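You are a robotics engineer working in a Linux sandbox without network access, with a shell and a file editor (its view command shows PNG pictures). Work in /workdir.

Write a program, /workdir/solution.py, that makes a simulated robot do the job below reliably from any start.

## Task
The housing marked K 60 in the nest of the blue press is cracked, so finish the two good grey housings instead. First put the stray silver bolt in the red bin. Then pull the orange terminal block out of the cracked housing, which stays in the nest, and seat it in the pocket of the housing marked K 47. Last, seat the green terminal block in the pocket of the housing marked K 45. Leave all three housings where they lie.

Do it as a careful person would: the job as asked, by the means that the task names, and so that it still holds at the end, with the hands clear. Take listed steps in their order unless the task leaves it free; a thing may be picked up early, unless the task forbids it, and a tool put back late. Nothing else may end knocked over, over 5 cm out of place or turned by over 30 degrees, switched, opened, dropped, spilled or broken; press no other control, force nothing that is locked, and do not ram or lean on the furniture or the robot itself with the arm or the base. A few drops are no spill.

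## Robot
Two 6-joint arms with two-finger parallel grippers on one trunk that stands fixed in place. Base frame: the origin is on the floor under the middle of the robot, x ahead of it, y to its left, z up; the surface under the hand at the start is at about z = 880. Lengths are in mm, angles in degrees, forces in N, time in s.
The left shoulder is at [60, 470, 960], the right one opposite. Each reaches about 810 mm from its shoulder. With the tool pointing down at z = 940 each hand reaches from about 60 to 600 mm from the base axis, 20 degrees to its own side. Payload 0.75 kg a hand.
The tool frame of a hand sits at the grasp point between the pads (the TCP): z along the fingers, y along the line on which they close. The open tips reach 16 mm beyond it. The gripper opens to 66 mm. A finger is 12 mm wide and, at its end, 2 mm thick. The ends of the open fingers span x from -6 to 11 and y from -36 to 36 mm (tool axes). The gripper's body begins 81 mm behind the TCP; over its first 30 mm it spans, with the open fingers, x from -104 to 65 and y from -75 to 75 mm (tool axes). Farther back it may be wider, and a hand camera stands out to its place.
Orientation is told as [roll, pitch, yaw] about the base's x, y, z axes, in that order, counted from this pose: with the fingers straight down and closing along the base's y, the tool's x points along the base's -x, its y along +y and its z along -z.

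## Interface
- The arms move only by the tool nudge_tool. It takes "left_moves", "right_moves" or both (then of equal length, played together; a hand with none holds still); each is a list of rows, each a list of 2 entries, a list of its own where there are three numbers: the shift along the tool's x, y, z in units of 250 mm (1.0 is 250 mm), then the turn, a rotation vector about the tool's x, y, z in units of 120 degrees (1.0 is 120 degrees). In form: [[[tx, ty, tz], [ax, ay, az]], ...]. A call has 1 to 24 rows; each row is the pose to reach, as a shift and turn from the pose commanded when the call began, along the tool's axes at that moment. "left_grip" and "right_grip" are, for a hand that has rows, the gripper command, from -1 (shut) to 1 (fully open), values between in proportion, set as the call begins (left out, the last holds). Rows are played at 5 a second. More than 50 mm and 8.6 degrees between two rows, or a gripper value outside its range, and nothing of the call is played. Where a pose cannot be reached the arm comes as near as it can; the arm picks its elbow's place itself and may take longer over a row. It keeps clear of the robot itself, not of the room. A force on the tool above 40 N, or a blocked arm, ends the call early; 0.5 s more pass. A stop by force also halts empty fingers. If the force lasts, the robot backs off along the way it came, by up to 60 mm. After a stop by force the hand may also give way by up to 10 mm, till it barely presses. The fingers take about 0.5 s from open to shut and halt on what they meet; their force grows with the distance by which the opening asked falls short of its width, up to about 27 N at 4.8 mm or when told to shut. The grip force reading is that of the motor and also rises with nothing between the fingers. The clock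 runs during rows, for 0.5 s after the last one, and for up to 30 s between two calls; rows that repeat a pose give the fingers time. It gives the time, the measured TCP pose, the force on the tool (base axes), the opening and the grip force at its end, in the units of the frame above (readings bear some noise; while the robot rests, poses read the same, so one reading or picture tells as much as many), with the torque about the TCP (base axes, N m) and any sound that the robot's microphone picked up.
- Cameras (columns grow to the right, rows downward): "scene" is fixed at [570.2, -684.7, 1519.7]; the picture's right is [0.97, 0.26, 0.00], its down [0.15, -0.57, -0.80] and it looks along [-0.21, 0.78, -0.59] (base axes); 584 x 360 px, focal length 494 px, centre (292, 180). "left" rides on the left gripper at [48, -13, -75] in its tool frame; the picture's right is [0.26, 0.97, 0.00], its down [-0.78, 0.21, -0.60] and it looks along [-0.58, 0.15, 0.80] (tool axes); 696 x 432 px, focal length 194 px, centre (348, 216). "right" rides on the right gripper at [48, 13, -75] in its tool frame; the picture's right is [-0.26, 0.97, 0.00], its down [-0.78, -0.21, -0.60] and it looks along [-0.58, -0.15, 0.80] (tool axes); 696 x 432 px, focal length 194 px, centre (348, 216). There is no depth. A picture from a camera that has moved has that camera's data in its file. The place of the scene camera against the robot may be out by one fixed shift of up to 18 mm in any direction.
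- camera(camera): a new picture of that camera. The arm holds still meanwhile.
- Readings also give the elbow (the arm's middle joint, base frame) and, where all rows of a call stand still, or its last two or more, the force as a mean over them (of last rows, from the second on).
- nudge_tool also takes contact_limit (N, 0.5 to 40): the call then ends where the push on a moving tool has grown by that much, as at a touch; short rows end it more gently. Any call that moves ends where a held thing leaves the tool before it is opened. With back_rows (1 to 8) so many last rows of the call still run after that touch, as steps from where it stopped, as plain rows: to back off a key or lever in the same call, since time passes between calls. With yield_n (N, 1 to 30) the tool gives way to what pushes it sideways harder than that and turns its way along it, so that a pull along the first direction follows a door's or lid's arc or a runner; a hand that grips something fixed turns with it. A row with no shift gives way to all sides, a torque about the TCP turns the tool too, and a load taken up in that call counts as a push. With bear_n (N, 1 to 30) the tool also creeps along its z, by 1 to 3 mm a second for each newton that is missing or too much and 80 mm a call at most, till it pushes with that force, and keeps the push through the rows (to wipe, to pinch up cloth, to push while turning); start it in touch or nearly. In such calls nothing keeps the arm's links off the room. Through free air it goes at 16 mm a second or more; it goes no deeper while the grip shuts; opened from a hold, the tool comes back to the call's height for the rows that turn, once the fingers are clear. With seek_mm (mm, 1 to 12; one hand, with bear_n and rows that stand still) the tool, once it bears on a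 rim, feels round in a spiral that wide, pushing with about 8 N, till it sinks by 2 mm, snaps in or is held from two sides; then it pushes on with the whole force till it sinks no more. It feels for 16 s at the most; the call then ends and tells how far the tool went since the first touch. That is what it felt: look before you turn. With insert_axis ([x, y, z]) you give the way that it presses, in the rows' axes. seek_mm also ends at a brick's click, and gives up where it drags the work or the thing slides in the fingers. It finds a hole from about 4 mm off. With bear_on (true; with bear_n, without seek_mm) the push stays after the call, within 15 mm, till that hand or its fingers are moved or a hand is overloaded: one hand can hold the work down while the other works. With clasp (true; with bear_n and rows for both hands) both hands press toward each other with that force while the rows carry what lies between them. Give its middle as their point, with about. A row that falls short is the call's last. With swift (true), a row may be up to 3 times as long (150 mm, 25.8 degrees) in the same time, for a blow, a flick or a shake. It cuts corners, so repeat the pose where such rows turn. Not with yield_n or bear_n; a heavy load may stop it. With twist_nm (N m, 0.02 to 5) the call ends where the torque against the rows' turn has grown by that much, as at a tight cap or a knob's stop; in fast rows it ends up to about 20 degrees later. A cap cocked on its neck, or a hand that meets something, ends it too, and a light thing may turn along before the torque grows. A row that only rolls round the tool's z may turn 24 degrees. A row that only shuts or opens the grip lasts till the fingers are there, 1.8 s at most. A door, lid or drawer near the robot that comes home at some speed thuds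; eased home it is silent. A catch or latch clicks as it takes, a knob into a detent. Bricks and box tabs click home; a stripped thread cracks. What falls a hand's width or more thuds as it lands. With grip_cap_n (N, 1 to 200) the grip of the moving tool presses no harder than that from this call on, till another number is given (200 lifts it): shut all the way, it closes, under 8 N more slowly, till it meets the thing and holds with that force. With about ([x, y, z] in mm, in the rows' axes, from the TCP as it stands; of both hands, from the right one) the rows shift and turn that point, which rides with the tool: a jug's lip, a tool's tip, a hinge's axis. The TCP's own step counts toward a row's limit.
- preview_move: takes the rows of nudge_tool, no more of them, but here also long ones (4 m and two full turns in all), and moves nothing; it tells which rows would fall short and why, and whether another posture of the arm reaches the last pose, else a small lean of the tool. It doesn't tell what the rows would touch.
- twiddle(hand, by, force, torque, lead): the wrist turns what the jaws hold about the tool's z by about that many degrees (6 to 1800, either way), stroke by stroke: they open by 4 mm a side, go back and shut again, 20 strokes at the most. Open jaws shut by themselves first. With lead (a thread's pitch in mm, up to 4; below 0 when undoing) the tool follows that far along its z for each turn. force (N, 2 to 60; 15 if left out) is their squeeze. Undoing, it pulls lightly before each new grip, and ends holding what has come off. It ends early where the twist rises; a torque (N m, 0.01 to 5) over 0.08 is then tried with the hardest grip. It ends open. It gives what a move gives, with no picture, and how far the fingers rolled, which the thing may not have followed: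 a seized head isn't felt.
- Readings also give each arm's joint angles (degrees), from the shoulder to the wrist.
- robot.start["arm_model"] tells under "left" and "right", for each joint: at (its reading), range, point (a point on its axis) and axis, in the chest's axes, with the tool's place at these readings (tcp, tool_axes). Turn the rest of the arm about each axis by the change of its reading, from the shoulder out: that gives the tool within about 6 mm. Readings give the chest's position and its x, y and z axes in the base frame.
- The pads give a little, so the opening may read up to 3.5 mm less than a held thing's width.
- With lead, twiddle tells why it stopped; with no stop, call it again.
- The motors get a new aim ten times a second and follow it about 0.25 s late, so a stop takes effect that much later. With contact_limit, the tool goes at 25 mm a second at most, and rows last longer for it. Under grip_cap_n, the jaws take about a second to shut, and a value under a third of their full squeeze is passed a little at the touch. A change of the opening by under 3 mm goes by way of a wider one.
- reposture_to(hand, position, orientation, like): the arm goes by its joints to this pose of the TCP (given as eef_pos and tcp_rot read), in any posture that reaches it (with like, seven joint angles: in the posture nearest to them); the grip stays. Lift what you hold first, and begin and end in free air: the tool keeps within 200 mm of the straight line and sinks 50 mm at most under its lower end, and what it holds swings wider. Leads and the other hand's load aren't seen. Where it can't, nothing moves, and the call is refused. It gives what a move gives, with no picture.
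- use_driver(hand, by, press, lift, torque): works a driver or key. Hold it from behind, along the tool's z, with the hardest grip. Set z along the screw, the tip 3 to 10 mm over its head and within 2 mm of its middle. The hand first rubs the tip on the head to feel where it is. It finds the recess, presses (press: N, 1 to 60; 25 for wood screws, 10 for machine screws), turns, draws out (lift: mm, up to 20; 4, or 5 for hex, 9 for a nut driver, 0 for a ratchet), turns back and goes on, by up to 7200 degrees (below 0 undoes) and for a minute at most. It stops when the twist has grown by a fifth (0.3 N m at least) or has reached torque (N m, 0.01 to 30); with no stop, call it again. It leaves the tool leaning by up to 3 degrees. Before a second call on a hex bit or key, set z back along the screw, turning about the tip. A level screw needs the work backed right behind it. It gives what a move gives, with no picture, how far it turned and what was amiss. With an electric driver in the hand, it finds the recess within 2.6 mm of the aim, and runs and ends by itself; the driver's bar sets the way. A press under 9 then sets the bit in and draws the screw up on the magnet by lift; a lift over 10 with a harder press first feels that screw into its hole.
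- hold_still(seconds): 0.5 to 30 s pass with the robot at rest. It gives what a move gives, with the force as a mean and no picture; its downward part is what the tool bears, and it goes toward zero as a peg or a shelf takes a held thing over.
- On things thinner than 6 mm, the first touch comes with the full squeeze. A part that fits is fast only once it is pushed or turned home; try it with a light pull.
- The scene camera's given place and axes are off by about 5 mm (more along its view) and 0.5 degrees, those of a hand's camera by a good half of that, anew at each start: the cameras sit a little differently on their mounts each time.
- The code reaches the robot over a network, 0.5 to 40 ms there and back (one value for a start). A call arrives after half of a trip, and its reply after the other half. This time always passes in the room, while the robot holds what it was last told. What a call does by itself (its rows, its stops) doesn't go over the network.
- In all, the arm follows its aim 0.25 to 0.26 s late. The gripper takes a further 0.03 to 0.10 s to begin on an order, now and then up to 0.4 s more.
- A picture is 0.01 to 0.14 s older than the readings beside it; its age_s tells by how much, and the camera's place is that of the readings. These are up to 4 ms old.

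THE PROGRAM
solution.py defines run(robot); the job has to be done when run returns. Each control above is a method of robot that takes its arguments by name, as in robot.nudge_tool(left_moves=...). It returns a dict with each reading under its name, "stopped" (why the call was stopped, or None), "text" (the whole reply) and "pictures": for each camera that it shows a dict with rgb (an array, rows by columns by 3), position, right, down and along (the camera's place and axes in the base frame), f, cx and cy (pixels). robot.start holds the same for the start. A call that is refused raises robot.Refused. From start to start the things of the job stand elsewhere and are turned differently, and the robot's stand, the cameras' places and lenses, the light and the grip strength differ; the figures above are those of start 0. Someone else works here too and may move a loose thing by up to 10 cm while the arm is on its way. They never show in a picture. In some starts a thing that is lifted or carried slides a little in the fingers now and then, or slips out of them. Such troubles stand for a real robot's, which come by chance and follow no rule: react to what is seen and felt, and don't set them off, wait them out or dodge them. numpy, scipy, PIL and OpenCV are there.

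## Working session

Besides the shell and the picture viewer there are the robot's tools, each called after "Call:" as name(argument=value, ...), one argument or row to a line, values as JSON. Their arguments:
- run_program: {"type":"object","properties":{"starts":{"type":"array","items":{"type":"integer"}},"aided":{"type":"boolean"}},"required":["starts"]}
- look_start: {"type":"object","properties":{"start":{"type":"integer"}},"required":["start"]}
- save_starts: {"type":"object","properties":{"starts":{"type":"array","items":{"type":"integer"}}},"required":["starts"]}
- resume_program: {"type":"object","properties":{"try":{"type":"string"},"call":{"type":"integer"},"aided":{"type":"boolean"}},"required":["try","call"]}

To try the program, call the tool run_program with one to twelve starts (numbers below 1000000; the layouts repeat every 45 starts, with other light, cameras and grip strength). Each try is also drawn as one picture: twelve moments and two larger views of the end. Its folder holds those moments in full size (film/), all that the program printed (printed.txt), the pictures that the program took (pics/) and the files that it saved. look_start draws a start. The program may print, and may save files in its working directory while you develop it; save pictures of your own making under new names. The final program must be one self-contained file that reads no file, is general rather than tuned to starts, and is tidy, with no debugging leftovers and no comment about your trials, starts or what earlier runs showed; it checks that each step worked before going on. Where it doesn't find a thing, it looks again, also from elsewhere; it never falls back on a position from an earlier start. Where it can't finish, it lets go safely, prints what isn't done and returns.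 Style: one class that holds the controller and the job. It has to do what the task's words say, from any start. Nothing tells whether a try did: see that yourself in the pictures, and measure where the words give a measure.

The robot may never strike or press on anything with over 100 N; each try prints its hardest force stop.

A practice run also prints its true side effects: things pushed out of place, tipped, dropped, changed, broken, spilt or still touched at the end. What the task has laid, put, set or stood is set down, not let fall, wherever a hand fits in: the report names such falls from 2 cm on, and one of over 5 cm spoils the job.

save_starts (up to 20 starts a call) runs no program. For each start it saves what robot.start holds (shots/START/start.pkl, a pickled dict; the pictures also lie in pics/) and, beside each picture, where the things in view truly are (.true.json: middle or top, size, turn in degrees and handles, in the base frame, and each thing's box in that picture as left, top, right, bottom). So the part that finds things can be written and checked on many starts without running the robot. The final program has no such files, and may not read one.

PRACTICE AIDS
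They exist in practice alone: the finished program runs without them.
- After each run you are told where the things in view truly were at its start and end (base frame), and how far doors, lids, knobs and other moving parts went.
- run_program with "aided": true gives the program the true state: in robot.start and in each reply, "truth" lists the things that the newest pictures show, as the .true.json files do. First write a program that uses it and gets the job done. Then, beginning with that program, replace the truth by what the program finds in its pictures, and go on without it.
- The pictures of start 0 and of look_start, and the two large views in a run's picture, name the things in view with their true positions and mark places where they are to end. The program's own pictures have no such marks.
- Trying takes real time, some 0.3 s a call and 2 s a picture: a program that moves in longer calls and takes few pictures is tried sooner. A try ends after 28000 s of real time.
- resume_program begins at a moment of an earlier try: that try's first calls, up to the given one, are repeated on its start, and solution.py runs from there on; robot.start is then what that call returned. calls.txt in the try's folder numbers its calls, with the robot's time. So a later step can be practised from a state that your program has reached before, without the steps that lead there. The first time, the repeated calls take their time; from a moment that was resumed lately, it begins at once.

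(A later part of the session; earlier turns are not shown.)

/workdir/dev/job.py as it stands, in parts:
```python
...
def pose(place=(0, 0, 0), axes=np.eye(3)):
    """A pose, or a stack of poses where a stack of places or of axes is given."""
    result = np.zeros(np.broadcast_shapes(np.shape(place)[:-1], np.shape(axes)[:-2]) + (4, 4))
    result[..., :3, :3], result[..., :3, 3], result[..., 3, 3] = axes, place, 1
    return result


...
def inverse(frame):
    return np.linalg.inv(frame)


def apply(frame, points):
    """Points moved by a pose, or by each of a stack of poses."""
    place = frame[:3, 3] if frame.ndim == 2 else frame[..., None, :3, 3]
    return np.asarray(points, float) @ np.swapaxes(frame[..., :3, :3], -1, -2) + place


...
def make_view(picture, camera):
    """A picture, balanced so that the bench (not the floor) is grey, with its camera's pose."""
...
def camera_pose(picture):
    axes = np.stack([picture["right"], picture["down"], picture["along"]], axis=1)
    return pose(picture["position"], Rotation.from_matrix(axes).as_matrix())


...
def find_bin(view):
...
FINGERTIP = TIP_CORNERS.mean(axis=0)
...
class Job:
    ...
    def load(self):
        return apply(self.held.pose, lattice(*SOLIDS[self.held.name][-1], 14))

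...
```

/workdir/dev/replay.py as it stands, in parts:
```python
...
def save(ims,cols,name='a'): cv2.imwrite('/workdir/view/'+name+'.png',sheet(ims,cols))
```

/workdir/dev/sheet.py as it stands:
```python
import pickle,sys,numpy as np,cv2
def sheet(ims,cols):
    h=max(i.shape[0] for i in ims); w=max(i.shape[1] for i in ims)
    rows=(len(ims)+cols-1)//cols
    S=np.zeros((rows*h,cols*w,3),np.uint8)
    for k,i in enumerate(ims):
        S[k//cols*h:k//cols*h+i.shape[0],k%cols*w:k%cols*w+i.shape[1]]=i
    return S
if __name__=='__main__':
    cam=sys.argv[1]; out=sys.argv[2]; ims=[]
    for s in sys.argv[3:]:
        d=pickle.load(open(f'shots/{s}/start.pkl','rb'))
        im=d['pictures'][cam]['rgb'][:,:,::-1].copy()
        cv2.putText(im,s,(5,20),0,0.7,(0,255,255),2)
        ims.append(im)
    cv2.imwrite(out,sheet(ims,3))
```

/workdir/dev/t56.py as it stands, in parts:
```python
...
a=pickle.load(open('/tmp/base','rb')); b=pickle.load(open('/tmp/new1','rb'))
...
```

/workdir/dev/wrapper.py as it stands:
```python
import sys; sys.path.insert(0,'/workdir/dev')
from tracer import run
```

```bash
cd /workdir/dev; cat ../runs/035_start35/pics/024_right.json | head -c 700; echo; cat > t59.py <<'E'
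"""unaided runs: bin pose seen in each picture + height of fingertips"""
import sys,json,glob,os
from job import *
from PIL import Image, ImageDraw
run=sys.argv[1]; lo,hi=int(sys.argv[2]),int(sys.argv[3]); ims=[]
for f in sorted(glob.glob(f'/workdir/runs/{run}/pics/*.png')):
    n=int(os.path.basename(f)[:3])
    if not lo<=n<=hi: continue
    j=json.load(open(f[:-4]+'.json')); im=Image.open(f).convert('RGB'); j['rgb']=np.array(im)
    C=camera_pose(j); v=make_view(j,C); b=find_bin(v)
    s=1 if 'right' in f else -1
    M=pose((48,13*s,-75),Rotation.from_matrix(np.array([(-.26*s,.97,0),(-.78,-.21*s,-.6),(-.58,-.15*s,.8)]).T).as_matrix())
    tip=apply(C@inverse(M),FINGERTIP).round()
    print(os.path.basename(f),'tip',None if 'scene' in f else tip,'bin',None if b is None else b[:2,3].round())
    im=im.resize((348,216)); ImageDraw.Draw(im).text((3,3),os.path.basename(f),fill=(255,255,0)); ims.append(im)
W=Image.new('RGB',(348*4,216*((len(ims)+3)//4)))
for i,im in enumerate(ims): W.paste(im,(348*(i%4),216*(i//4)))
W.save('/workdir/view/a.png')
E
export OMP_NUM_THREADS=1; python t59.py 035_start30 0 60; python t59.py 035_start39 0 60; python t59.py 035_start35 8 46
```

```text
{"position": [406.7, -164.4, 1087.1], "right": [0.9631, 0.2688, 0.0109], "down": [0.2111, -0.7803, 0.5887], "along": [0.1667, -0.5647, -0.8083], "f": 194.4, "cx": 348.0, "cy": 216.0, "age_s": 0.043}
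000_left.png tip [ 271.   94. 1128.] bin [303. -12.]
000_right.png tip [ 270.  -97. 1130.] bin [299.  -6.]
000_scene.png tip None bin [326. -11.]
001_scene.png tip None bin [326. -11.]
008_scene.png tip None bin [328. -12.]
011_left.png tip [377. 250. 991.] bin None
015_right.png tip [ 427. -232.  997.] bin [287.   5.]
017_right.png tip [ 414. -210.  995.] bin [279.   2.]
020_right.png tip [ 417. -210.  997.] bin [299.   6.]
024_right.png tip [ 416. -211.  996.] bin None
027_right.png tip [ 421. -160.  973.] bin [207. -78.]
030_right.png tip [ 424. -156.  942.] bin [229. -31.]
032_right.png tip [ 423. -157.  919.] bin None
035_right.png tip [ 423. -157.  903.] bin None
037_right.png tip [ 423. -158.  893.] bin None
042_right.png tip [ 304.  -28. 1002.] bin [358.  -8.]
045_right.png tip [ 344.  -44. 1003.] bin [355. -11.]
053_right.png tip [350. -34. 966.] bin [356. -12.]
057_right.png tip [575. -40. 987.] bin None
060_right.png tip [ 620.  -41. 1014.] bin None
000_left.png tip [ 271.   92. 1129.] bin None
000_right.png tip [ 272.  -91. 1129.] bin None
000_scene.png tip None bin [476. -28.]
001_scene.png tip None bin [475. -27.]
008_scene.png tip None bin [475. -27.]
011_left.png tip [513. 266. 994.] bin None
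015_right.png tip [ 431. -236.  992.] bin None
018_right.png tip [ 418. -209.  992.] bin None
020_right.png tip [ 420. -207.  993.] bin None
024_right.png tip [ 419. -210.  994.] bin None
027_right.png tip [ 426. -161.  966.] bin [524.  38.]
030_right.png tip [ 427. -158.  936.] bin None
032_right.png tip [ 427. -152.  911.] bin None
035_right.png tip [ 429. -153.  897.] bin None
037_right.png tip [ 430. -151.  887.] bin None
042_right.png tip [457. -46. 998.] bin None
045_right.png tip [494.  39. 997.] bin [475.  45.]
053_right.png tip [503.  53. 970.] bin [472.  40.]
057_right.png tip [591. -45. 993.] bin [477.  47.]
008_scene.png tip None bin [380. -41.]
011_left.png tip [372. 265. 993.] bin None
015_right.png tip [ 420. -240.  996.] bin [282. -63.]
017_right.png tip [ 416. -207.  996.] bin [288. -61.]
020_right.png tip [ 419. -209.  996.] bin [373. -24.]
024_right.png tip [ 419. -209.  996.] bin None
027_right.png tip [ 289.  -64. 1021.] bin [432.  50.]
030_right.png tip [ 422. -160.  995.] bin None
032_right.png tip [ 421. -159.  996.] bin None
036_right.png tip [ 421. -159.  996.] bin None
039_right.png tip [ 410. -162.  971.] bin None
041_right.png tip [ 369.  -45. 1021.] bin [431.  54.]
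044_right.png tip [ 421. -159.  996.] bin None
046_right.png tip [ 421. -157.  996.] bin None
```

View /workdir/view/a.png

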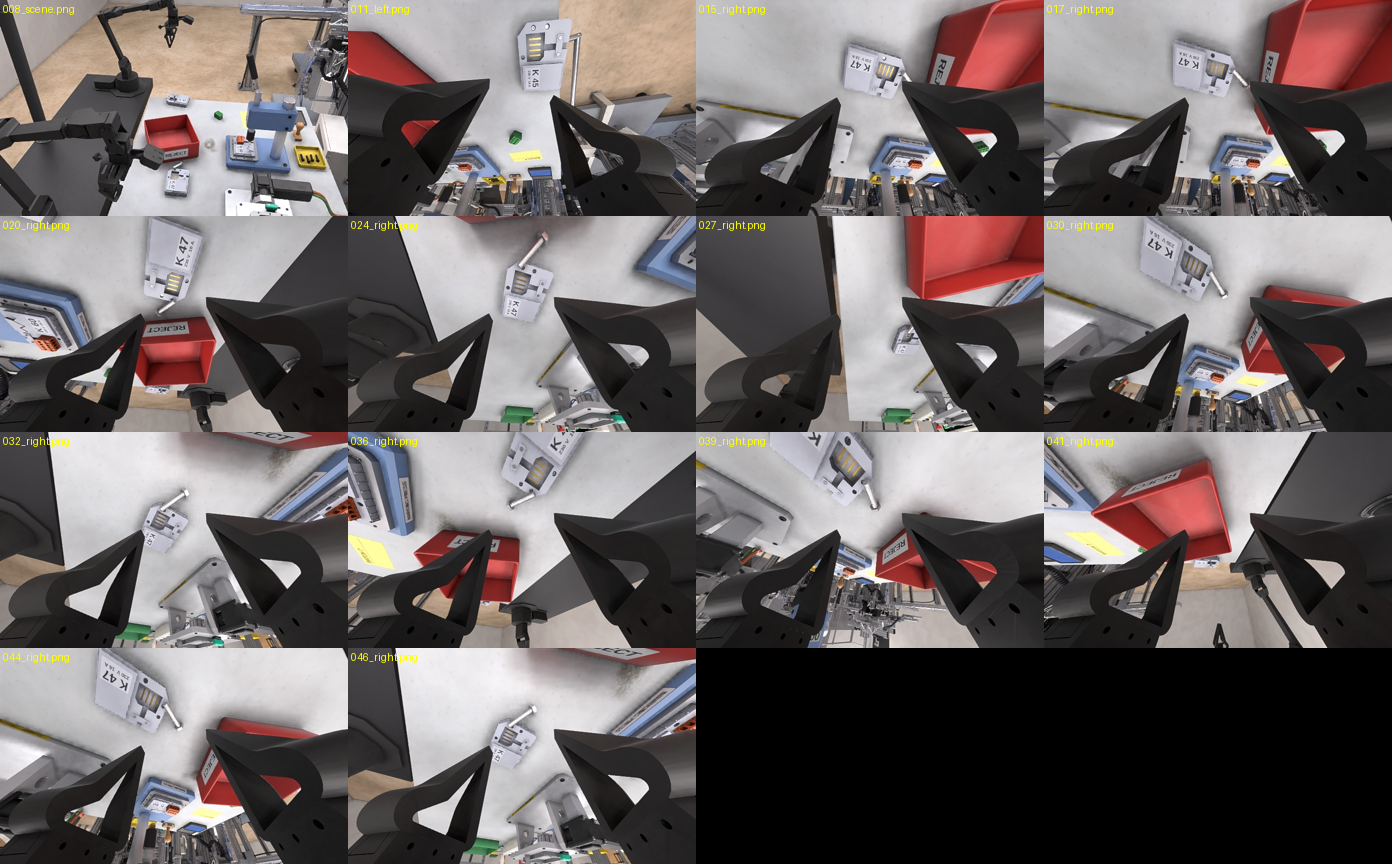

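```bash
cd /workdir; cp dev/wrapper.py solution.py
```

```text
(no output)
```

Call:
run_program(
  starts=[35,85,130,175,220,265],
  aided=true,
)

```text
start 35: the program ran to its end; ended at 249 s after 192 calls; force stops 0; side effects: none; picture: runs/036_start35/film.png
truly, at the start (base frame, mm): bolt middle [424.0, -160.0, 899.0], turned -118.0 degrees; red reject bin middle [378.0, -32.0, 920.0], turned 21.0 degrees; terminal block middle [658.0, -28.0, 931.0], turned -90.0 degrees; K 47 pocket top [418.0, -209.0, 888.0], turned -90.0 degrees; terminal block middle [575.0, 187.0, 893.0], turned -44.0 degrees; K 45 pocket top [345.0, 287.0, 888.0], turned -9.0 degrees; switch housing middle [369.0, 295.0, 892.0], turned -9.0 degrees; switch housing middle [430.0, -231.0, 892.0], turned -90.0 degrees; press lever middle [679.0, -32.0, 1196.0], turned to -0.0 degrees (shut 0.0, open 70.0); press ram middle [684.0, -77.0, 1074.0], slid to -0.0 (shut -1.0, open 52.0)
truly, at the end (base frame, mm): bolt middle [447.0, 65.0, 889.0], turned -120.0 degrees; red reject bin middle [431.0, 44.0, 920.0], turned 19.0 degrees; terminal block middle [419.0, -209.0, 901.0], turned -89.0 degrees; K 47 pocket top [418.0, -209.0, 888.0], turned -90.0 degrees; terminal block middle [347.0, 285.0, 901.0], turned -10.0 degrees; K 45 pocket top [346.0, 286.0, 888.0], turned -9.0 degrees; switch housing middle [370.0, 295.0, 892.0], turned -9.0 degrees; test fixture clamp middle [638.0, -513.0, 1064.0], turned to 0.0 degrees (shut 90.0, open 0.0); switch housing middle [430.0, -231.0, 892.0], turned -90.0 degrees; test fixture tilting table middle [693.0, -487.0, 1010.0], turned to 0.0 degrees (shut 0.0, open 65.0)
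truly, parts that move: press lever turns from 0 (shut) to 70 (open) degrees: -0 at the start, -0 to -0 on the way, -0 at the end; press ram slides from -1 (shut) to 52 (open) mm: -0 at the start, -0 to -0 on the way, -0 at the end; test fixture clamp turns from 90 (shut) to 0 (open) degrees: 0 at the start, 0 to 0 on the way, 0 at the end; test fixture tilting table turns from 0 (shut) to 65 (open) degrees: 0 at the start, 0 to 0 on the way, 0 at the end; marking die slides from 0 (shut) to 11 (open) mm: -0 at the start, -0 to -0 on the way, -0 at the end; test fixture clamp spindle slides from 0 (shut) to 8 (open) mm: 0 at the start, 0 to 0 on the way, 0 at the end
Setback: bin: not where it was
The job is done.

start 85: the program ran to its end; ended at 194 s after 146 calls; force stops 0; side effects: none; picture: runs/036_start85/film.png
truly, at the start (base frame, mm): bolt middle [474.0, -310.0, 899.0], turned -118.0 degrees; red reject bin middle [451.0, -65.0, 920.0], turned -95.0 degrees; terminal block middle [708.0, -178.0, 931.0], turned -90.0 degrees; K 47 pocket top [468.0, -359.0, 888.0], turned -90.0 degrees; terminal block middle [587.0, 125.0, 893.0], turned -77.0 degrees; K 45 pocket top [463.0, 150.0, 888.0], turned 175.0 degrees; switch housing middle [480.0, -381.0, 892.0], turned -90.0 degrees; switch housing middle [440.0, 140.0, 892.0], turned 175.0 degrees; press lever middle [729.0, -182.0, 1196.0], turned to -0.0 degrees (shut 0.0, open 70.0); press ram middle [734.0, -227.0, 1074.0], slid to -0.0 (shut -1.0, open 52.0)
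truly, at the end (base frame, mm): bolt middle [448.0, -93.0, 892.0], turned -122.0 degrees; red reject bin middle [451.0, -65.0, 920.0], turned -95.0 degrees; terminal block middle [469.0, -360.0, 901.0], turned -90.0 degrees; K 47 pocket top [469.0, -360.0, 888.0], turned -90.0 degrees; terminal block middle [464.0, 149.0, 901.0], turned 175.0 degrees; K 45 pocket top [463.0, 150.0, 888.0], turned 175.0 degrees; switch housing middle [481.0, -382.0, 892.0], turned -90.0 degrees; switch housing middle [440.0, 140.0, 892.0], turned 175.0 degrees; test fixture clamp middle [688.0, -663.0, 1064.0], turned to 0.0 degrees (shut 90.0, open 0.0)
truly, parts that move: press lever turns from 0 (shut) to 70 (open) degrees: -0 at the start, -0 to -0 on the way, -0 at the end; press ram slides from -1 (shut) to 52 (open) mm: -0 at the start, -0 to -0 on the way, -0 at the end; test fixture clamp turns from 90 (shut) to 0 (open) degrees: 0 at the start, 0 to 0 on the way, 0 at the end; marking die slides from 0 (shut) to 11 (open) mm: -0 at the start, -0 to -0 on the way, -0 at the end; test fixture tilting table turns from 0 (shut) to 65 (open) degrees: 0 at the start, 0 to 0 on the way, 0 at the end; test fixture clamp spindle slides from 0 (shut) to 8 (open) mm: 0 at the start, 0 to 0 on the way, 0 at the end
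The job is done.

start 130: the program ran to its end; ended at 193 s after 142 calls; force stops 0; side effects: none; picture: runs/036_start130/film.png
truly, at the start (base frame, mm): bolt middle [474.0, -310.0, 899.0], turned -118.0 degrees; red reject bin middle [451.0, -65.0, 920.0], turned -95.0 degrees; terminal block middle [708.0, -178.0, 931.0], turned -90.0 degrees; K 47 pocket top [468.0, -359.0, 888.0], turned -90.0 degrees; terminal block middle [587.0, 125.0, 893.0], turned -76.0 degrees; K 45 pocket top [463.0, 150.0, 888.0], turned 175.0 degrees; switch housing middle [480.0, -381.0, 892.0], turned -90.0 degrees; switch housing middle [440.0, 140.0, 892.0], turned 175.0 degrees
truly, at the end (base frame, mm): bolt middle [448.0, -94.0, 892.0], turned -120.0 degrees; red reject bin middle [451.0, -65.0, 920.0], turned -95.0 degrees; terminal block middle [469.0, -360.0, 901.0], turned -90.0 degrees; K 47 pocket top [469.0, -360.0, 888.0], turned -90.0 degrees; terminal block middle [463.0, 149.0, 901.0], turned 176.0 degrees; K 45 pocket top [463.0, 150.0, 888.0], turned 175.0 degrees; switch housing middle [481.0, -382.0, 892.0], turned -90.0 degrees; switch housing middle [440.0, 140.0, 892.0], turned 175.0 degrees; test fixture clamp middle [688.0, -663.0, 1064.0], turned to 0.0 degrees (shut 90.0, open 0.0)
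truly, parts that move: test fixture clamp turns from 90 (shut) to 0 (open) degrees: 0 at the start, 0 to 0 on the way, 0 at the end; marking die slides from 0 (shut) to 11 (open) mm: -0 at the start, -0 to -0 on the way, -0 at the end; press ram slides from -1 (shut) to 52 (open) mm: -0 at the start, -0 to -0 on the way, -0 at the end; test fixture tilting table turns from 0 (shut) to 65 (open) degrees: 0 at the start, 0 to 0 on the way, 0 at the end; press lever turns from 0 (shut) to 70 (open) degrees: -0 at the start, -0 to -0 on the way, -0 at the end; test fixture clamp spindle slides from 0 (shut) to 8 (open) mm: 0 at the start, 0 to 0 on the way, 0 at the end
The job is done.

start 175: the program ran to its end; ended at 672 s after 533 calls; force stops 0; side effects: reject bin was pushed out of place; picture: runs/036_start175/film.png
truly, at the start (base frame, mm): bolt middle [474.0, -310.0, 899.0], turned -118.0 degrees; red reject bin middle [451.0, -65.0, 920.0], turned -95.0 degrees; terminal block middle [708.0, -178.0, 931.0], turned -90.0 degrees; K 47 pocket top [468.0, -359.0, 888.0], turned -90.0 degrees; terminal block middle [587.0, 125.0, 893.0], turned -76.0 degrees; K 45 pocket top [463.0, 150.0, 888.0], turned 175.0 degrees; switch housing middle [480.0, -381.0, 892.0], turned -90.0 degrees; switch housing middle [440.0, 140.0, 892.0], turned 175.0 degrees
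truly, at the end (base frame, mm): bolt middle [442.0, 16.0, 892.0], turned -126.0 degrees; red reject bin middle [438.0, 15.0, 920.0], turned -99.0 degrees; terminal block middle [470.0, -358.0, 901.0], turned -89.0 degrees; K 47 pocket top [469.0, -359.0, 888.0], turned -90.0 degrees; terminal block middle [601.0, 93.0, 893.0], turned -62.0 degrees; K 45 pocket top [465.0, 160.0, 888.0], turned 171.0 degrees; switch housing middle [481.0, -381.0, 892.0], turned -90.0 degrees; switch housing middle [442.0, 152.0, 892.0], turned 171.0 degrees; test fixture clamp middle [688.0, -663.0, 1064.0], turned to 0.0 degrees (shut 90.0, open 0.0)
truly, parts that move: test fixture clamp turns from 90 (shut) to 0 (open) degrees: 0 at the start, 0 to 0 on the way, 0 at the end; marking die slides from 0 (shut) to 11 (open) mm: -0 at the start, -0 to -0 on the way, -0 at the end; press ram slides from -1 (shut) to 52 (open) mm: -0 at the start, -0 to -0 on the way, -0 at the end; press lever turns from 0 (shut) to 70 (open) degrees: -0 at the start, -0 to -0 on the way, -0 at the end; test fixture tilting table turns from 0 (shut) to 65 (open) degrees: 0 at the start, 0 to 0 on the way, 0 at the end; test fixture clamp spindle slides from 0 (shut) to 8 (open) mm: 0 at the start, 0 to 0 on the way, 0 at the end
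Not done: seating the green block in K 45

start 220: the program ran to its end; ended at 191 s after 137 calls; force stops 0; side effects: none; picture: runs/036_start220/film.png
truly, at the start (base frame, mm): bolt middle [474.0, -310.0, 899.0], turned -118.0 degrees; red reject bin middle [451.0, -65.0, 920.0], turned -95.0 degrees; terminal block middle [708.0, -178.0, 931.0], turned -90.0 degrees; K 47 pocket top [468.0, -359.0, 888.0], turned -90.0 degrees; terminal block middle [587.0, 125.0, 893.0], turned -76.0 degrees; K 45 pocket top [463.0, 150.0, 888.0], turned 175.0 degrees; switch housing middle [440.0, 140.0, 892.0], turned 175.0 degrees; switch housing middle [480.0, -381.0, 892.0], turned -90.0 degrees
truly, at the end (base frame, mm): bolt middle [451.0, -90.0, 892.0], turned -121.0 degrees; red reject bin middle [451.0, -65.0, 920.0], turned -95.0 degrees; terminal block middle [468.0, -359.0, 901.0], turned -89.0 degrees; K 47 pocket top [468.0, -359.0, 888.0], turned -90.0 degrees; terminal block middle [465.0, 150.0, 901.0], turned 176.0 degrees; K 45 pocket top [466.0, 150.0, 888.0], turned 175.0 degrees; switch housing middle [480.0, -381.0, 892.0], turned -90.0 degrees; switch housing middle [443.0, 140.0, 892.0], turned 175.0 degrees; test fixture clamp middle [688.0, -663.0, 1064.0], turned to 0.0 degrees (shut 90.0, open 0.0)
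truly, parts that move: test fixture clamp turns from 90 (shut) to 0 (open) degrees: 0 at the start, 0 to 0 on the way, 0 at the end; marking die slides from 0 (shut) to 11 (open) mm: -0 at the start, -0 to -0 on the way, -0 at the end; press ram slides from -1 (shut) to 52 (open) mm: -0 at the start, -0 to -0 on the way, -0 at the end; press lever turns from 0 (shut) to 70 (open) degrees: -0 at the start, -0 to -0 on the way, -0 at the end; test fixture tilting table turns from 0 (shut) to 65 (open) degrees: 0 at the start, 0 to 0 on the way, 0 at the end; test fixture clamp spindle slides from 0 (shut) to 8 (open) mm: 0 at the start, 0 to 0 on the way, 0 at the end
The job is done.

start 265: the program ran to its end; ended at 290 s after 228 calls; force stops 0; side effects: none; picture: runs/036_start265/film.png
truly, at the start (base frame, mm): bolt middle [474.0, -310.0, 899.0], turned -118.0 degrees; red reject bin middle [451.0, -65.0, 920.0], turned -95.0 degrees; terminal block middle [708.0, -178.0, 931.0], turned -90.0 degrees; K 47 pocket top [468.0, -359.0, 888.0], turned -90.0 degrees; terminal block middle [587.0, 125.0, 893.0], turned -76.0 degrees; K 45 pocket top [463.0, 150.0, 888.0], turned 175.0 degrees; switch housing middle [440.0, 140.0, 892.0], turned 175.0 degrees; switch housing middle [480.0, -381.0, 892.0], turned -90.0 degrees; press lever middle [729.0, -182.0, 1196.0], turned to -0.0 degrees (shut 0.0, open 70.0); press ram middle [734.0, -227.0, 1074.0], slid to -0.0 (shut -1.0, open 52.0)
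truly, at the end (base frame, mm): bolt middle [449.0, -91.0, 892.0], turned -122.0 degrees; red reject bin middle [451.0, -65.0, 920.0], turned -95.0 degrees; terminal block middle [471.0, -359.0, 901.0], turned -91.0 degrees; K 47 pocket top [470.0, -360.0, 888.0], turned -91.0 degrees; terminal block middle [463.0, 150.0, 901.0], turned 175.0 degrees; K 45 pocket top [463.0, 150.0, 888.0], turned 175.0 degrees; switch housing middle [482.0, -382.0, 892.0], turned -91.0 degrees; switch housing middle [440.0, 140.0, 892.0], turned 175.0 degrees; test fixture clamp middle [688.0, -663.0, 1064.0], turned to 0.0 degrees (shut 90.0, open 0.0)
truly, parts that move: press lever turns from 0 (shut) to 70 (open) degrees: -0 at the start, -0 to -0 on the way, -0 at the end; press ram slides from -1 (shut) to 52 (open) mm: -0 at the start, -0 to -0 on the way, -0 at the end; test fixture clamp turns from 90 (shut) to 0 (open) degrees: 0 at the start, 0 to 0 on the way, 0 at the end; marking die slides from 0 (shut) to 11 (open) mm: -0 at the start, -0 to -0 on the way, -0 at the end; test fixture tilting table turns from 0 (shut) to 65 (open) degrees: 0 at the start, 0 to 0 on the way, 0 at the end; test fixture clamp pad slides from 0 (shut) to 3 (open) mm: -0 at the start, -0 to -0 on the way, -0 at the end; test fixture clamp spindle slides from 0 (shut) to 8 (open) mm: 0 at the start, 0 to 0 on the way, 0 at the end
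Setback: green: not where it was
The job is done.
```

```bash
cd /workdir/dev; ./sm 036_start175 | head -70; ./sm 036_start265
```

```text
 1 TRUE bolt [ 474 -310 899 -118 64]
 1 TRUE terminal block [587 125 893 -76 0]
 1 TRUE switch housing [440 140 892 175 0]
 16 > pick bolt (bolt) t=35
 31 TRUE red reject bin [ 439 -1 920 -100 0]
 33 TRUE red reject bin [440 15 920 -99 0]
 33 TRUE switch housing [442 152 892 171 0]
 40 TRUE bolt [ 443 16 892 -127 60]
 40 > pull_orange t=68
 43 > pick orange (orange,K 60) t=73
 60 > set_down [ 60.1 -470. 960.2] t=90
 68 TRUE terminal block [ 458 -240 893 -119 0]
 68 > pick orange (orange) t=108
 82 > insert K 47 t=121
106 TRUE terminal block [ 470 -358 901 -89 0]
109 > pick green (green) t=150
127 > set_down [ 60.1 470. 960.2] t=169
136 TRUE terminal block [604 92 893 -61 0]
136 > pick green (green) t=184
150 > set_down [ 60.1 470. 960.2] t=198
159 > pick green (green) t=211
173 > set_down [ 60.1 470. 960.2] t=225
182 > pick green (green) t=239
198 > set_down [ 60.1 470. 960.2] t=256
207 > pick green (green) t=269
221 > set_down [ 60.1 470. 960.2] t=282
230 > pick green (green) t=296
244 > set_down [ 60.1 470. 960.2] t=310
253 > pick green (green) t=324
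271 > set_down [ 60.1 470. 960.2] t=340
280 TRUE terminal block [601 93 893 -62 0]
280 > pick green (green) t=355
294 > set_down [ 60.1 470. 960.2] t=369
303 > pick green (green) t=383
320 > set_down [ 60.1 470. 960.2] t=402
330 > pick green (green) t=419
345 > set_down [ 60.1 470. 960.2] t=438
355 > pick green (green) t=454
369 > set_down [ 60.1 470. 960.2] t=468
378 > pick green (green) t=481
392 > set_down [ 60.1 470. 960.2] t=496
401 > pick green (green) t=510
419 > set_down [ 60.1 470. 960.2] t=526
428 > pick green (green) t=539
447 > set_down [ 60.1 470. 960.2] t=558
457 > pick green (green) t=575
475 > set_down [ 60.1 470. 960.2] t=591
484 > pick green (green) t=605
499 > set_down [ 60.1 470. 960.2] t=624
509 > pick green (green) t=642
525 > set_down [ 60.1 470. 960.2] t=656
533 cpu 58 
 1 TRUE bolt [ 474 -310 899 -118 64]
 1 TRUE terminal block [587 125 893 -76 0]
 1 TRUE switch housing [ 480 -381 892 -90 0]
 17 > pick bolt (bolt) t=40
 39 TRUE bolt [ 449 -91 892 -122 60]
 39 > pull_orange t=70
 42 > pick orange (orange,K 60) t=75
 57 > set_down [ 60.1 -470.1 960. ] t=91
 66 TRUE terminal block [ 431 -241 893 -88 0]
 66 > pick orange (orange) t=110
 84 > insert K 47 t=127
128 TRUE terminal block [ 471 -359 901 -91 0]
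131 > pick green (green) t=170
136 TRUE terminal block [588 63 893 -63 0]
136 XX pick green: not where it was
139 TRUE terminal block [590 31 893 -62 0]
141 > pick green (green) t=187
155 > set_down [ 60.1 469.9 960. ] t=200
164 TRUE terminal block [605 68 893 -61 0]
164 > pick green (green) t=213
182 > set_down [ 60.1 469.9 960. ] t=231
191 TRUE terminal block [ 355 72 893 -105 0]
191 > pick green (green) t=249
207 > insert K 45 t=264
227 TRUE terminal block [463 150 901 175 0]
228 cpu 22 
```

View /workdir/runs/036_start175/film.png

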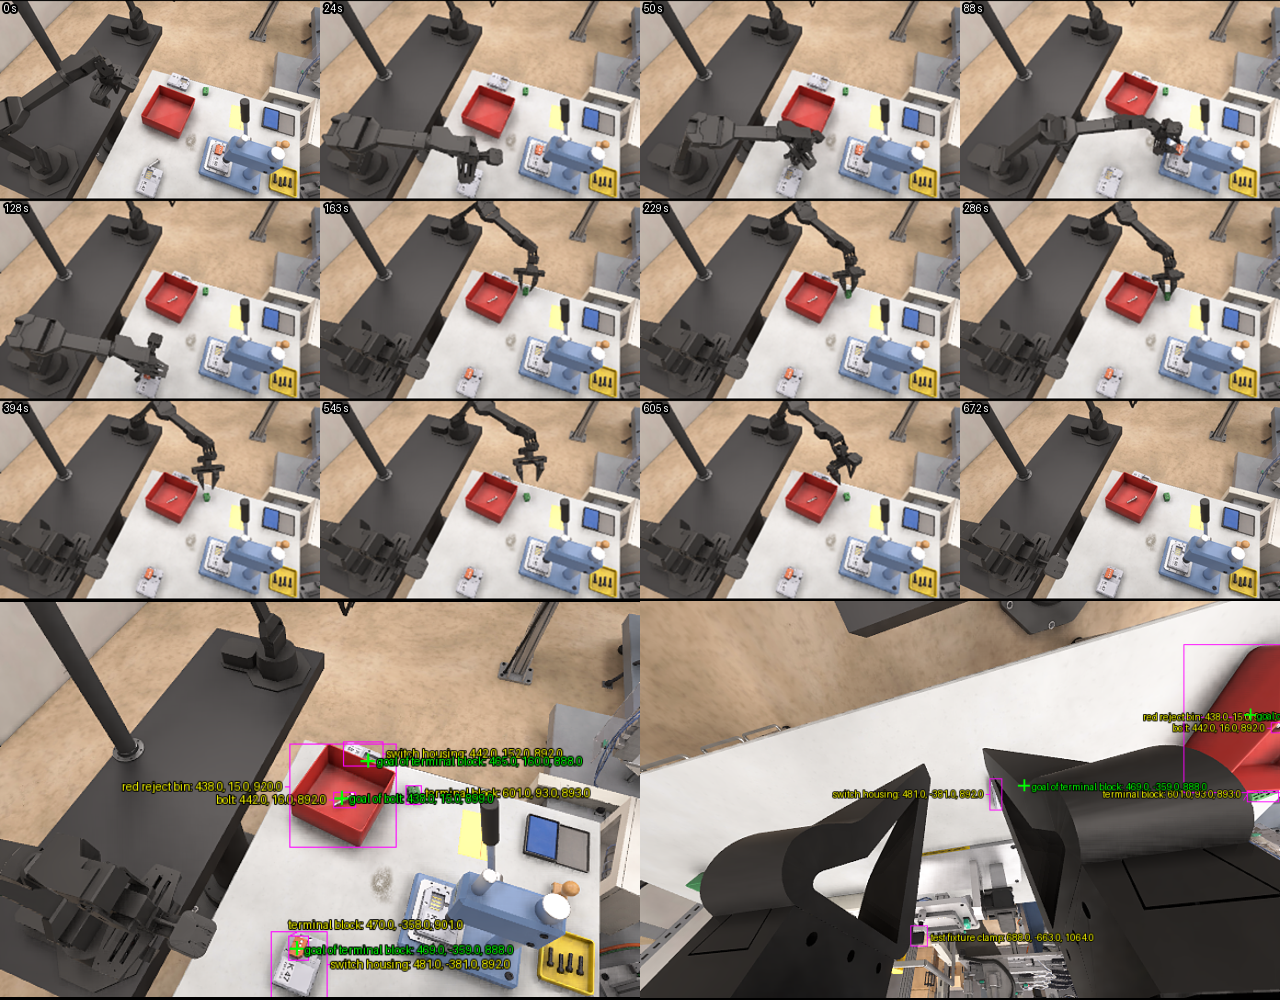

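```bash
cd /workdir/dev; ./tr 036_start175 1 42 | cut -c1-170
```

```text
 1 TRUE bolt [ 474 -310 899 -118 64]
 1 TRUE terminal block [587 125 893 -76 0]
 1 TRUE switch housing [440 140 892 175 0]
 1 > park t=0
 1 > park t=0
 2 travel <313 470 1126.2 y180 t180> err [ 1.7 -0.8 -4.8] q [ 0 -7 86 0 102 0]
 2 > park t=2
 3 travel <313 -470 1126.2 y180 t180> err [-0.1 0.3 -0.4] q [ 0 -8 86 0 102 0]
 4 > park t=6
 5 travel <449 147 1011.0 y135 t180> err [-1.6 0.3 5.1] q [-40 42 43 0 95 5]
 6 name_housing <472 147 900.0 y175 t0> -> [6.4 9.6 0.9]
 6 > park t=14
 7 travel <313 470 1126.2 y180 t180> err [-2.9 1.9 4.6] q [ 0 -8 86 -3 105 0]
 8 travel <480 -382 1011.0 y-165 t180> err [-0.3 2.8 -1.4] q [12 25 70 0 85 -3]
 9 name_housing <477 -358 900.0 y-90 t0> -> [ 0.9 -13.1 1.2]
 9 > bin_bolt t=22
 9 > find_stray_bolt t=22
 10 travel <481 -371 1011.0 y-165 t180> err [-1.5 1.3 0.1] q [14 26 69 4 87 -2]
 12 travel <479 -374 1011.0 y105 t180> err [0.1 0.4 0.8] q [13 25 70 4 87 88]
 15 travel <477 -368 1011.0 y-75 t180> err [-1.2 0.5 -1. ] q [ 14 25 70 4 87 -91]
 16 find_bolt -> ([ 482.8 -325.4 902.8 233.8 10.8],0.47)
 16 > pick bolt (bolt) t=35
 16 ranked_grasps ('bolt',) {hand=right pose=<-11 0 7.9 y0 t176> opening=28.00 cost=-0.09}
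 16 ranked_grasps ('bolt', 'bin') {hand=right pose=<-11 0 7.9 y0 t176> opening=28.00 cost=-0.09}
 17 travel <497 -307 988.5 y-126 t165> err [-1.1 -0.5 7. ] q [ 24 42 47 -4 105 -31]
 18 see_bolt True <482 -323 902.7 y-123 t11> [0.71 214 63]
 18 ranked_grasps ('bolt',) {hand=right pose=<-6 0 7.9 y-0 t176> opening=28.00 cost=-0.52}
 18 ranked_grasps ('bolt', 'bin') {hand=right pose=<-6 0 7.9 y-0 t176> opening=28.00 cost=-0.52}
 20 move <489 -312 959.4 y-123 t165> 15 err [-1.4 -0.4 -0.6] q [ 24 40 57 -4 97 -33]
 21 see_bolt True <483 -323 902.8 y-121 t11> [0.07 21 -49]
 22 move <487 -317 934.5 y-121 t165> 15 err [-0.2 1.6 0.1] q [ 24 41 62 -5 92 -33]
 23 see_bolt True <482 -323 902.9 y-120 t11> [0.09 21 -34]
 24 move <486 -317 919.6 y-120 t165> 15 err [-0.1 0.8 -1.2] q [ 24 41 64 -5 89 -33]
 25 see_bolt True <482 -323 902.8 y-122 t11> [0.07 13 -25]
 26 move <486 -317 909.4 y-122 t165> 5 err [ 0.2 -0.4 -0.6] q [ 24 42 64 -5 89 -32]
 27 see_bolt True <482 -322 902.7 y-121 t11> [0.08 20 -38]
 30 travel <444 -115 1011.3 y-128 t180> err [ 1. -2.2 0.7] q [ 42 47 34 4 101 -8]
 31 TRUE red reject bin [ 439 -1 920 -100 0]
 32 travel <433 -39 1019.7 y-132 t165> err [-0.4 1. -2.4] q [49 46 36 3 85 3]
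 33 TRUE red reject bin [440 15 920 -99 0]
 33 TRUE switch housing [442 152 892 171 0]
 34 travel <438 -18 1004.7 y-131 t165> err [-1.4 0.1 -0.7] q [50 52 29 3 87 3]
 34 > lay_down <456 4 909.7 y-131 t165> t=60
 35 move <455 2 934.7 y-131 t165> err [1.4 0.2 0.8] q [50 59 29 4 79 2]
 36 move <456 4 917.7 y-131 t165> 8 err [-0.3 -0.7 4.5] q [50 59 31 3 76 2]
 37 > release 14 t=65
 40 TRUE bolt [ 443 16 892 -127 60]
 40 > pull_orange t=68
 41 travel <630 -199 1008.4 y-150 t135> err [ 0.5 1.5 -3.9] q [24 40 59 11 39 -8]
```

```bash
cd /workdir/dev; cat > t60.py <<'E'
from replay import *
import sys
from PIL import Image, ImageDraw
run=sys.argv[1]; L=load(run); ims=[]
for i in range(int(sys.argv[2]),int(sys.argv[3])+1):
    n,a,o=L[i]; h=sys.argv[4] if len(sys.argv)>4 else 'right'
    print(i,n,o['time_s'],o[h+'_eef_pos'],o[h+'_contact_force'],o[h+'_opening'],[(x['name'][:5],np.round(x['centre']).astype(int).tolist(),round(x['yaw'])) for x in o.get('truth',[]) if x['name'] in('bolt','red reject bin')], [l for l in o['text'].split('\n') if 'sound' in l or 'heard' in l])
    if n=='camera':
        im=Image.fromarray(list(o['pictures'].values())[0]['rgb']).resize((464,288)); ImageDraw.Draw(im).text((3,3),str(i),fill=(255,255,0)); ims.append(im)
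W=Image.new('RGB',(464*3,288*((len(ims)+2)//3)))
for i,im in enumerate(ims): W.paste(im,(464*(i%3),288*(i//3)))
W.save('/workdir/view/a.png')
E
python t60.py 036_start175 22 40; ls ../runs/036_start175/film
```

```text
22 nudge_tool 44.6 [473.2, -306.9, 934.9] [5.0, 3.3, 6.3] 28.0 [('bolt', [474, -310, 899], -118), ('red r', [451, -65, 920], -95)] []
00_0s.png
01_24s.png
02_50s.png
03_88s.png
04_128s.png
05_163s.png
06_229s.png
07_286s.png
08_394s.png
09_545s.png
10_605s.png
11_672s.pngTraceback (most recent call last):
  File "/workdir/dev/t60.py", line 7, in <module>
    print(i,n,o['time_s'],o[h+'_eef_pos'],o[h+'_contact_force'],o[h+'_opening'],[(x['name'][:5],np.round(x['centre']).astype(int).tolist(),round(x['yaw'])) for x in o.get('truth',[]) if x['name'] in('bolt','red reject bin')], [l for l in o['text'].split('\n') if 'sound' in l or 'heard' in l])
              ~^^^^^^^^^^
KeyError: 'time_s'
```

View /workdir/view/a.png

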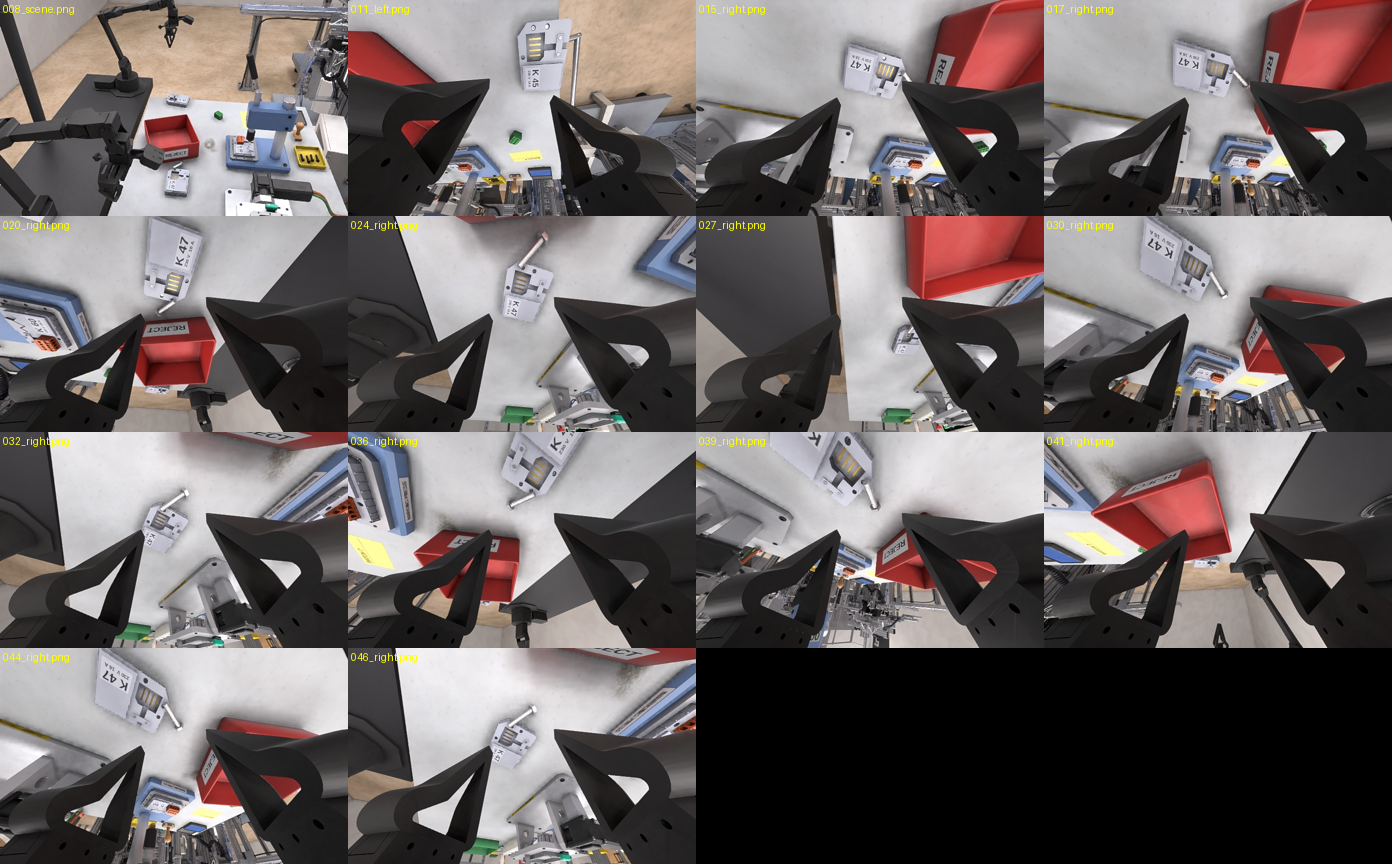

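```bash
cd /workdir/dev; sed -i "s/o\['time_s'\],o\[h+'_eef_pos'\],o\[h+'_contact_force'\],o\[h+'_opening'\]/*[o.get(k) for k in ('time_s',h+'_eef_pos',h+'_contact_force',h+'_opening')]/" t60.py; python t60.py 036_start175 25 40
```

```text
25 camera None None None None [('bolt', [474, -310, 899], -118), ('red r', [451, -65, 920], -95)] []Traceback (most recent call last):
  File "/workdir/dev/t60.py", line 9, in <module>
    im=Image.fromarray(list(o['pictures'].values())[0]['rgb']).resize((464,288)); ImageDraw.Draw(im).text((3,3),str(i),fill=(255,255,0)); ims.append(im)
                                                                                  ~~~~~~~~~~~~~~~~~~~~~~~^^^^^^^^^^^^^^^^^^^^^^^^^^^^^^^
    ink = getink(fill)
    ink, fill_ink = self._getink(fill)
                    ~~~~~~~~~~~~^^^^^^
    result_ink = self.draw.draw_ink(ink)
TypeError: color must be int or single-element tuple
```

View /workdir/view/a.png

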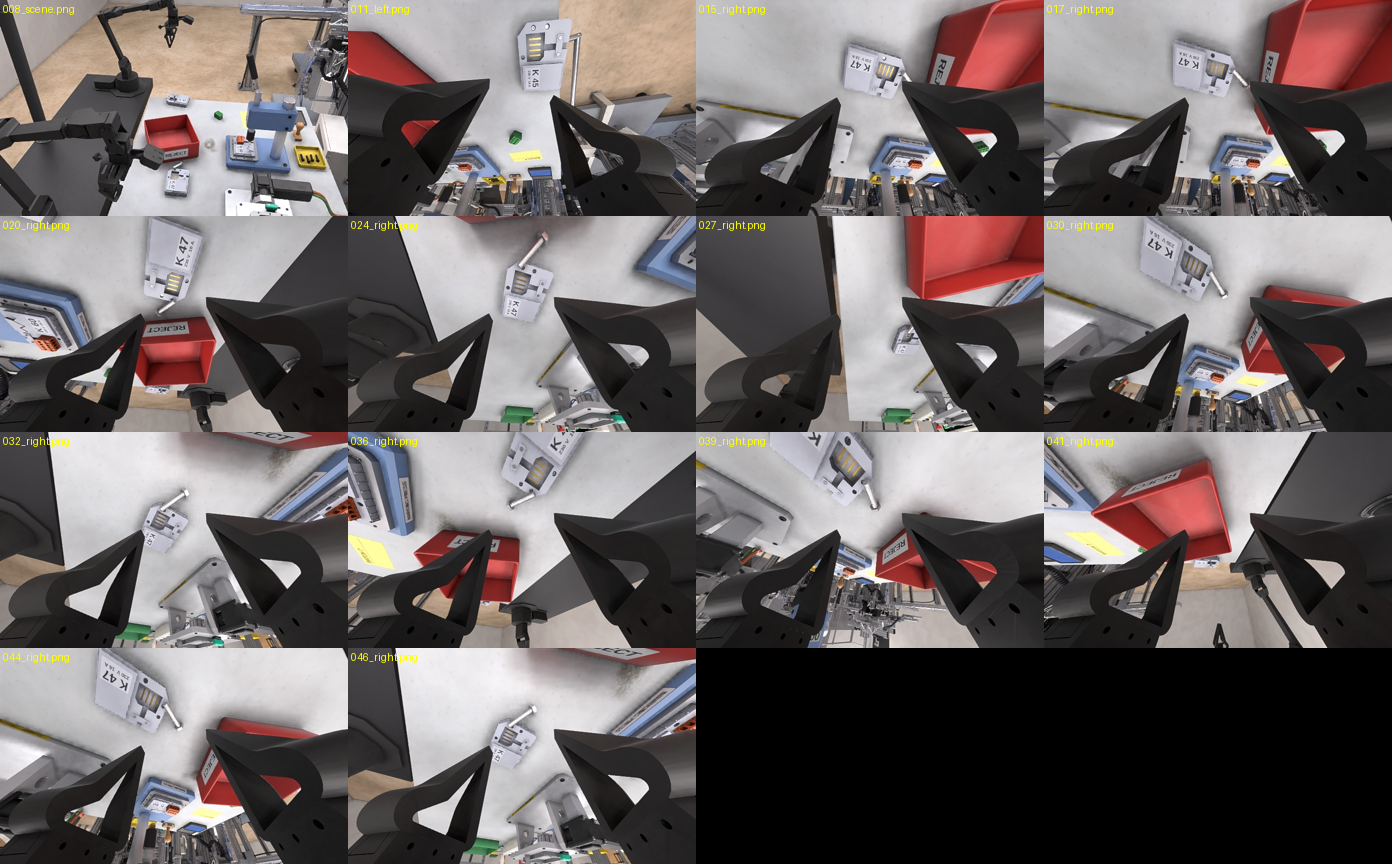

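```bash
cd /workdir/dev; cat replay.py | head -40; sed -i "s/Image.fromarray(list(o\['pictures'\].values())\[0\]\['rgb'\])/Image.fromarray(list(Fake(o).camera(camera=h)['pictures'].values())[0]['rgb'])/" t60.py; python t60.py 036_start175 25 40
```

```text
"""J=at('014_start8',call) restores the Job as it was at a camera call; J.look() gives that view."""
from job import *
import job,pickle,functools,glob
from sheet import sheet
np.set_printoptions(suppress=True,linewidth=220,precision=2)
@functools.lru_cache(3)
def load(run): return pickle.load(open(glob.glob(f'/workdir/runs/{run}')[0]+'/log.pkl','rb'))
import __main__
class Refused(Exception): pass
__main__.Refused=Refused
class Fake:
    class Refused(Exception): pass
    def __init__(s,o): s.o=o
    def camera(s,camera):
        return {'pictures':{k:{**p,'rgb':cv2.imdecode(p['rgb'],1)} for k,p in s.o['pictures'].items()}}
def cams(run,a=0,b=99999): return [i for i,e in enumerate(load(run)) if e[0]=='camera' and a<=i<=b and e[1]['camera']!='scene']
def at(run,i):
    log=load(run); J=Job.__new__(Job); vars(J).update(pickle.loads(log[i][2]['snap'])); J.robot=Fake(log[i][2]); J.robot.start=log[0][2]; k=i
    while 'left_eef_pos' not in log[k][2]: k-=1
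    J.state=log[k][2]
    if not hasattr(J,'offsets'):
        J.offsets={h:np.zeros(6) for h in HANDS}; J.doubt={h:np.diag(OFFSET_SPREAD**2) for h in HANDS}
        if J.hand: ch=J.tool()@inverse(nudged(J.reading(J.hand),J.bias[J.hand])); J.things={k:ch@f for k,f in J.things.items()}
    return J
def draw(v,items=(),box=None,sc=2,text=''):
    im=cv2.resize(np.clip(v.rgb,0,255).astype(np.uint8)[:,:,::-1],None,fx=sc,fy=sc,interpolation=cv2.INTER_CUBIC)
    for F,E,c in items:
        E=np.asarray(E); P=visible_edges(v,F,E)[1] if E.shape[1]>3 else project(v,apply(F,E))
        for p in P: cv2.circle(im,tuple(np.clip(np.round((p+.5)*sc-.5),-9999,9999).astype(int).tolist()),1,c,-1)
    if box: im=im[int(box[1]*sc):int(box[3]*sc),int(box[0]*sc):int(box[2]*sc)].copy()
    cv2.putText(im,str(text),(4,16),0,0.5,(0,255,255),2)
    return im
def save(ims,cols,name='a'): cv2.imwrite('/workdir/view/'+name+'.png',sheet(ims,cols))
25 camera None None None None [('bolt', [474, -310, 899], -118), ('red r', [451, -65, 920], -95)] []
26 nudge_tool 48.1 [473.1, -308.8, 909.2] [-0.6, -1.1, 4.9] 28.0 [('bolt', [474, -310, 899], -118), ('red r', [451, -65, 920], -95)] []
27 camera None None None None [('bolt', [474, -310, 899], -118), ('red r', [451, -65, 920], -95)] []
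28 nudge_tool 50.1 [473.1, -308.7, 908.7] [-8.2, -3.0, 2.2] 8.2 [('bolt', [474, -310, 899], -117), ('red r', [451, -65, 920], -95)] []
29 nudge_tool 52.5 [482.8, -295.2, 1003.3] [-22.7, -10.9, -8.8] 8.2 [('bolt', [482, -298, 981], -112), ('red r', [451, -65, 920], -95)] []
30 nudge_tool 55.6 [430.6, -113.2, 1013.0] [-18.3, -19.1, -7.0] 8.2 [('bolt', [431, -108, 988], -122), ('red r', [439, -1, 920], -100)] []
31 camera None None None None [('bolt', [431, -108, 988], -122), ('red r', [439, -1, 920], -100)] []
32 nudge_tool 57.6 [417.4, -34.9, 1016.5] [21.5, 24.2, 8.2] 8.2 [('bolt', [420, -24, 993], -127), ('red r', [440, 15, 920], -99)] []
33 camera None None None None [('bolt', [420, -24, 993], -127), ('red r', [440, 15, 920], -99)] []
34 nudge_tool 59.5 [421.6, -15.4, 1003.3] [-19.4, -25.2, -10.9] 8.2 [('bolt', [424, -5, 980], -126), ('red r', [440, 15, 920], -99)] []
35 nudge_tool 61.4 [442.0, 5.1, 934.8] [8.7, 11.1, 5.9] 8.2 [('bolt', [444, 16, 911], -126), ('red r', [440, 15, 920], -99)] []
36 nudge_tool 62.9 [441.4, 5.4, 921.5] [5.8, 5.2, 8.8] 8.2 [('bolt', [444, 17, 902], -126), ('red r', [440, 15, 920], -99)] []
37 nudge_tool 64.6 [441.1, 5.2, 910.2] [-14.6, -17.8, 3.1] 8.2 [('bolt', [443, 16, 893], -127), ('red r', [440, 15, 920], -99)] []
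38 nudge_tool 66.0 [440.8, 5.3, 905.6] [1.0, 1.2, 5.9] 22.3 [('bolt', [443, 16, 892], -127), ('red r', [440, 15, 920], -99)] []
39 nudge_tool 68.1 [426.4, -11.9, 983.4] [19.0, 22.7, 3.3] 22.3 [('bolt', [443, 16, 892], -127), ('red r', [440, 15, 920], -99)] []
40 camera None None None None [('bolt', [443, 16, 892], -127), ('red r', [440, 15, 920], -99)] []
```

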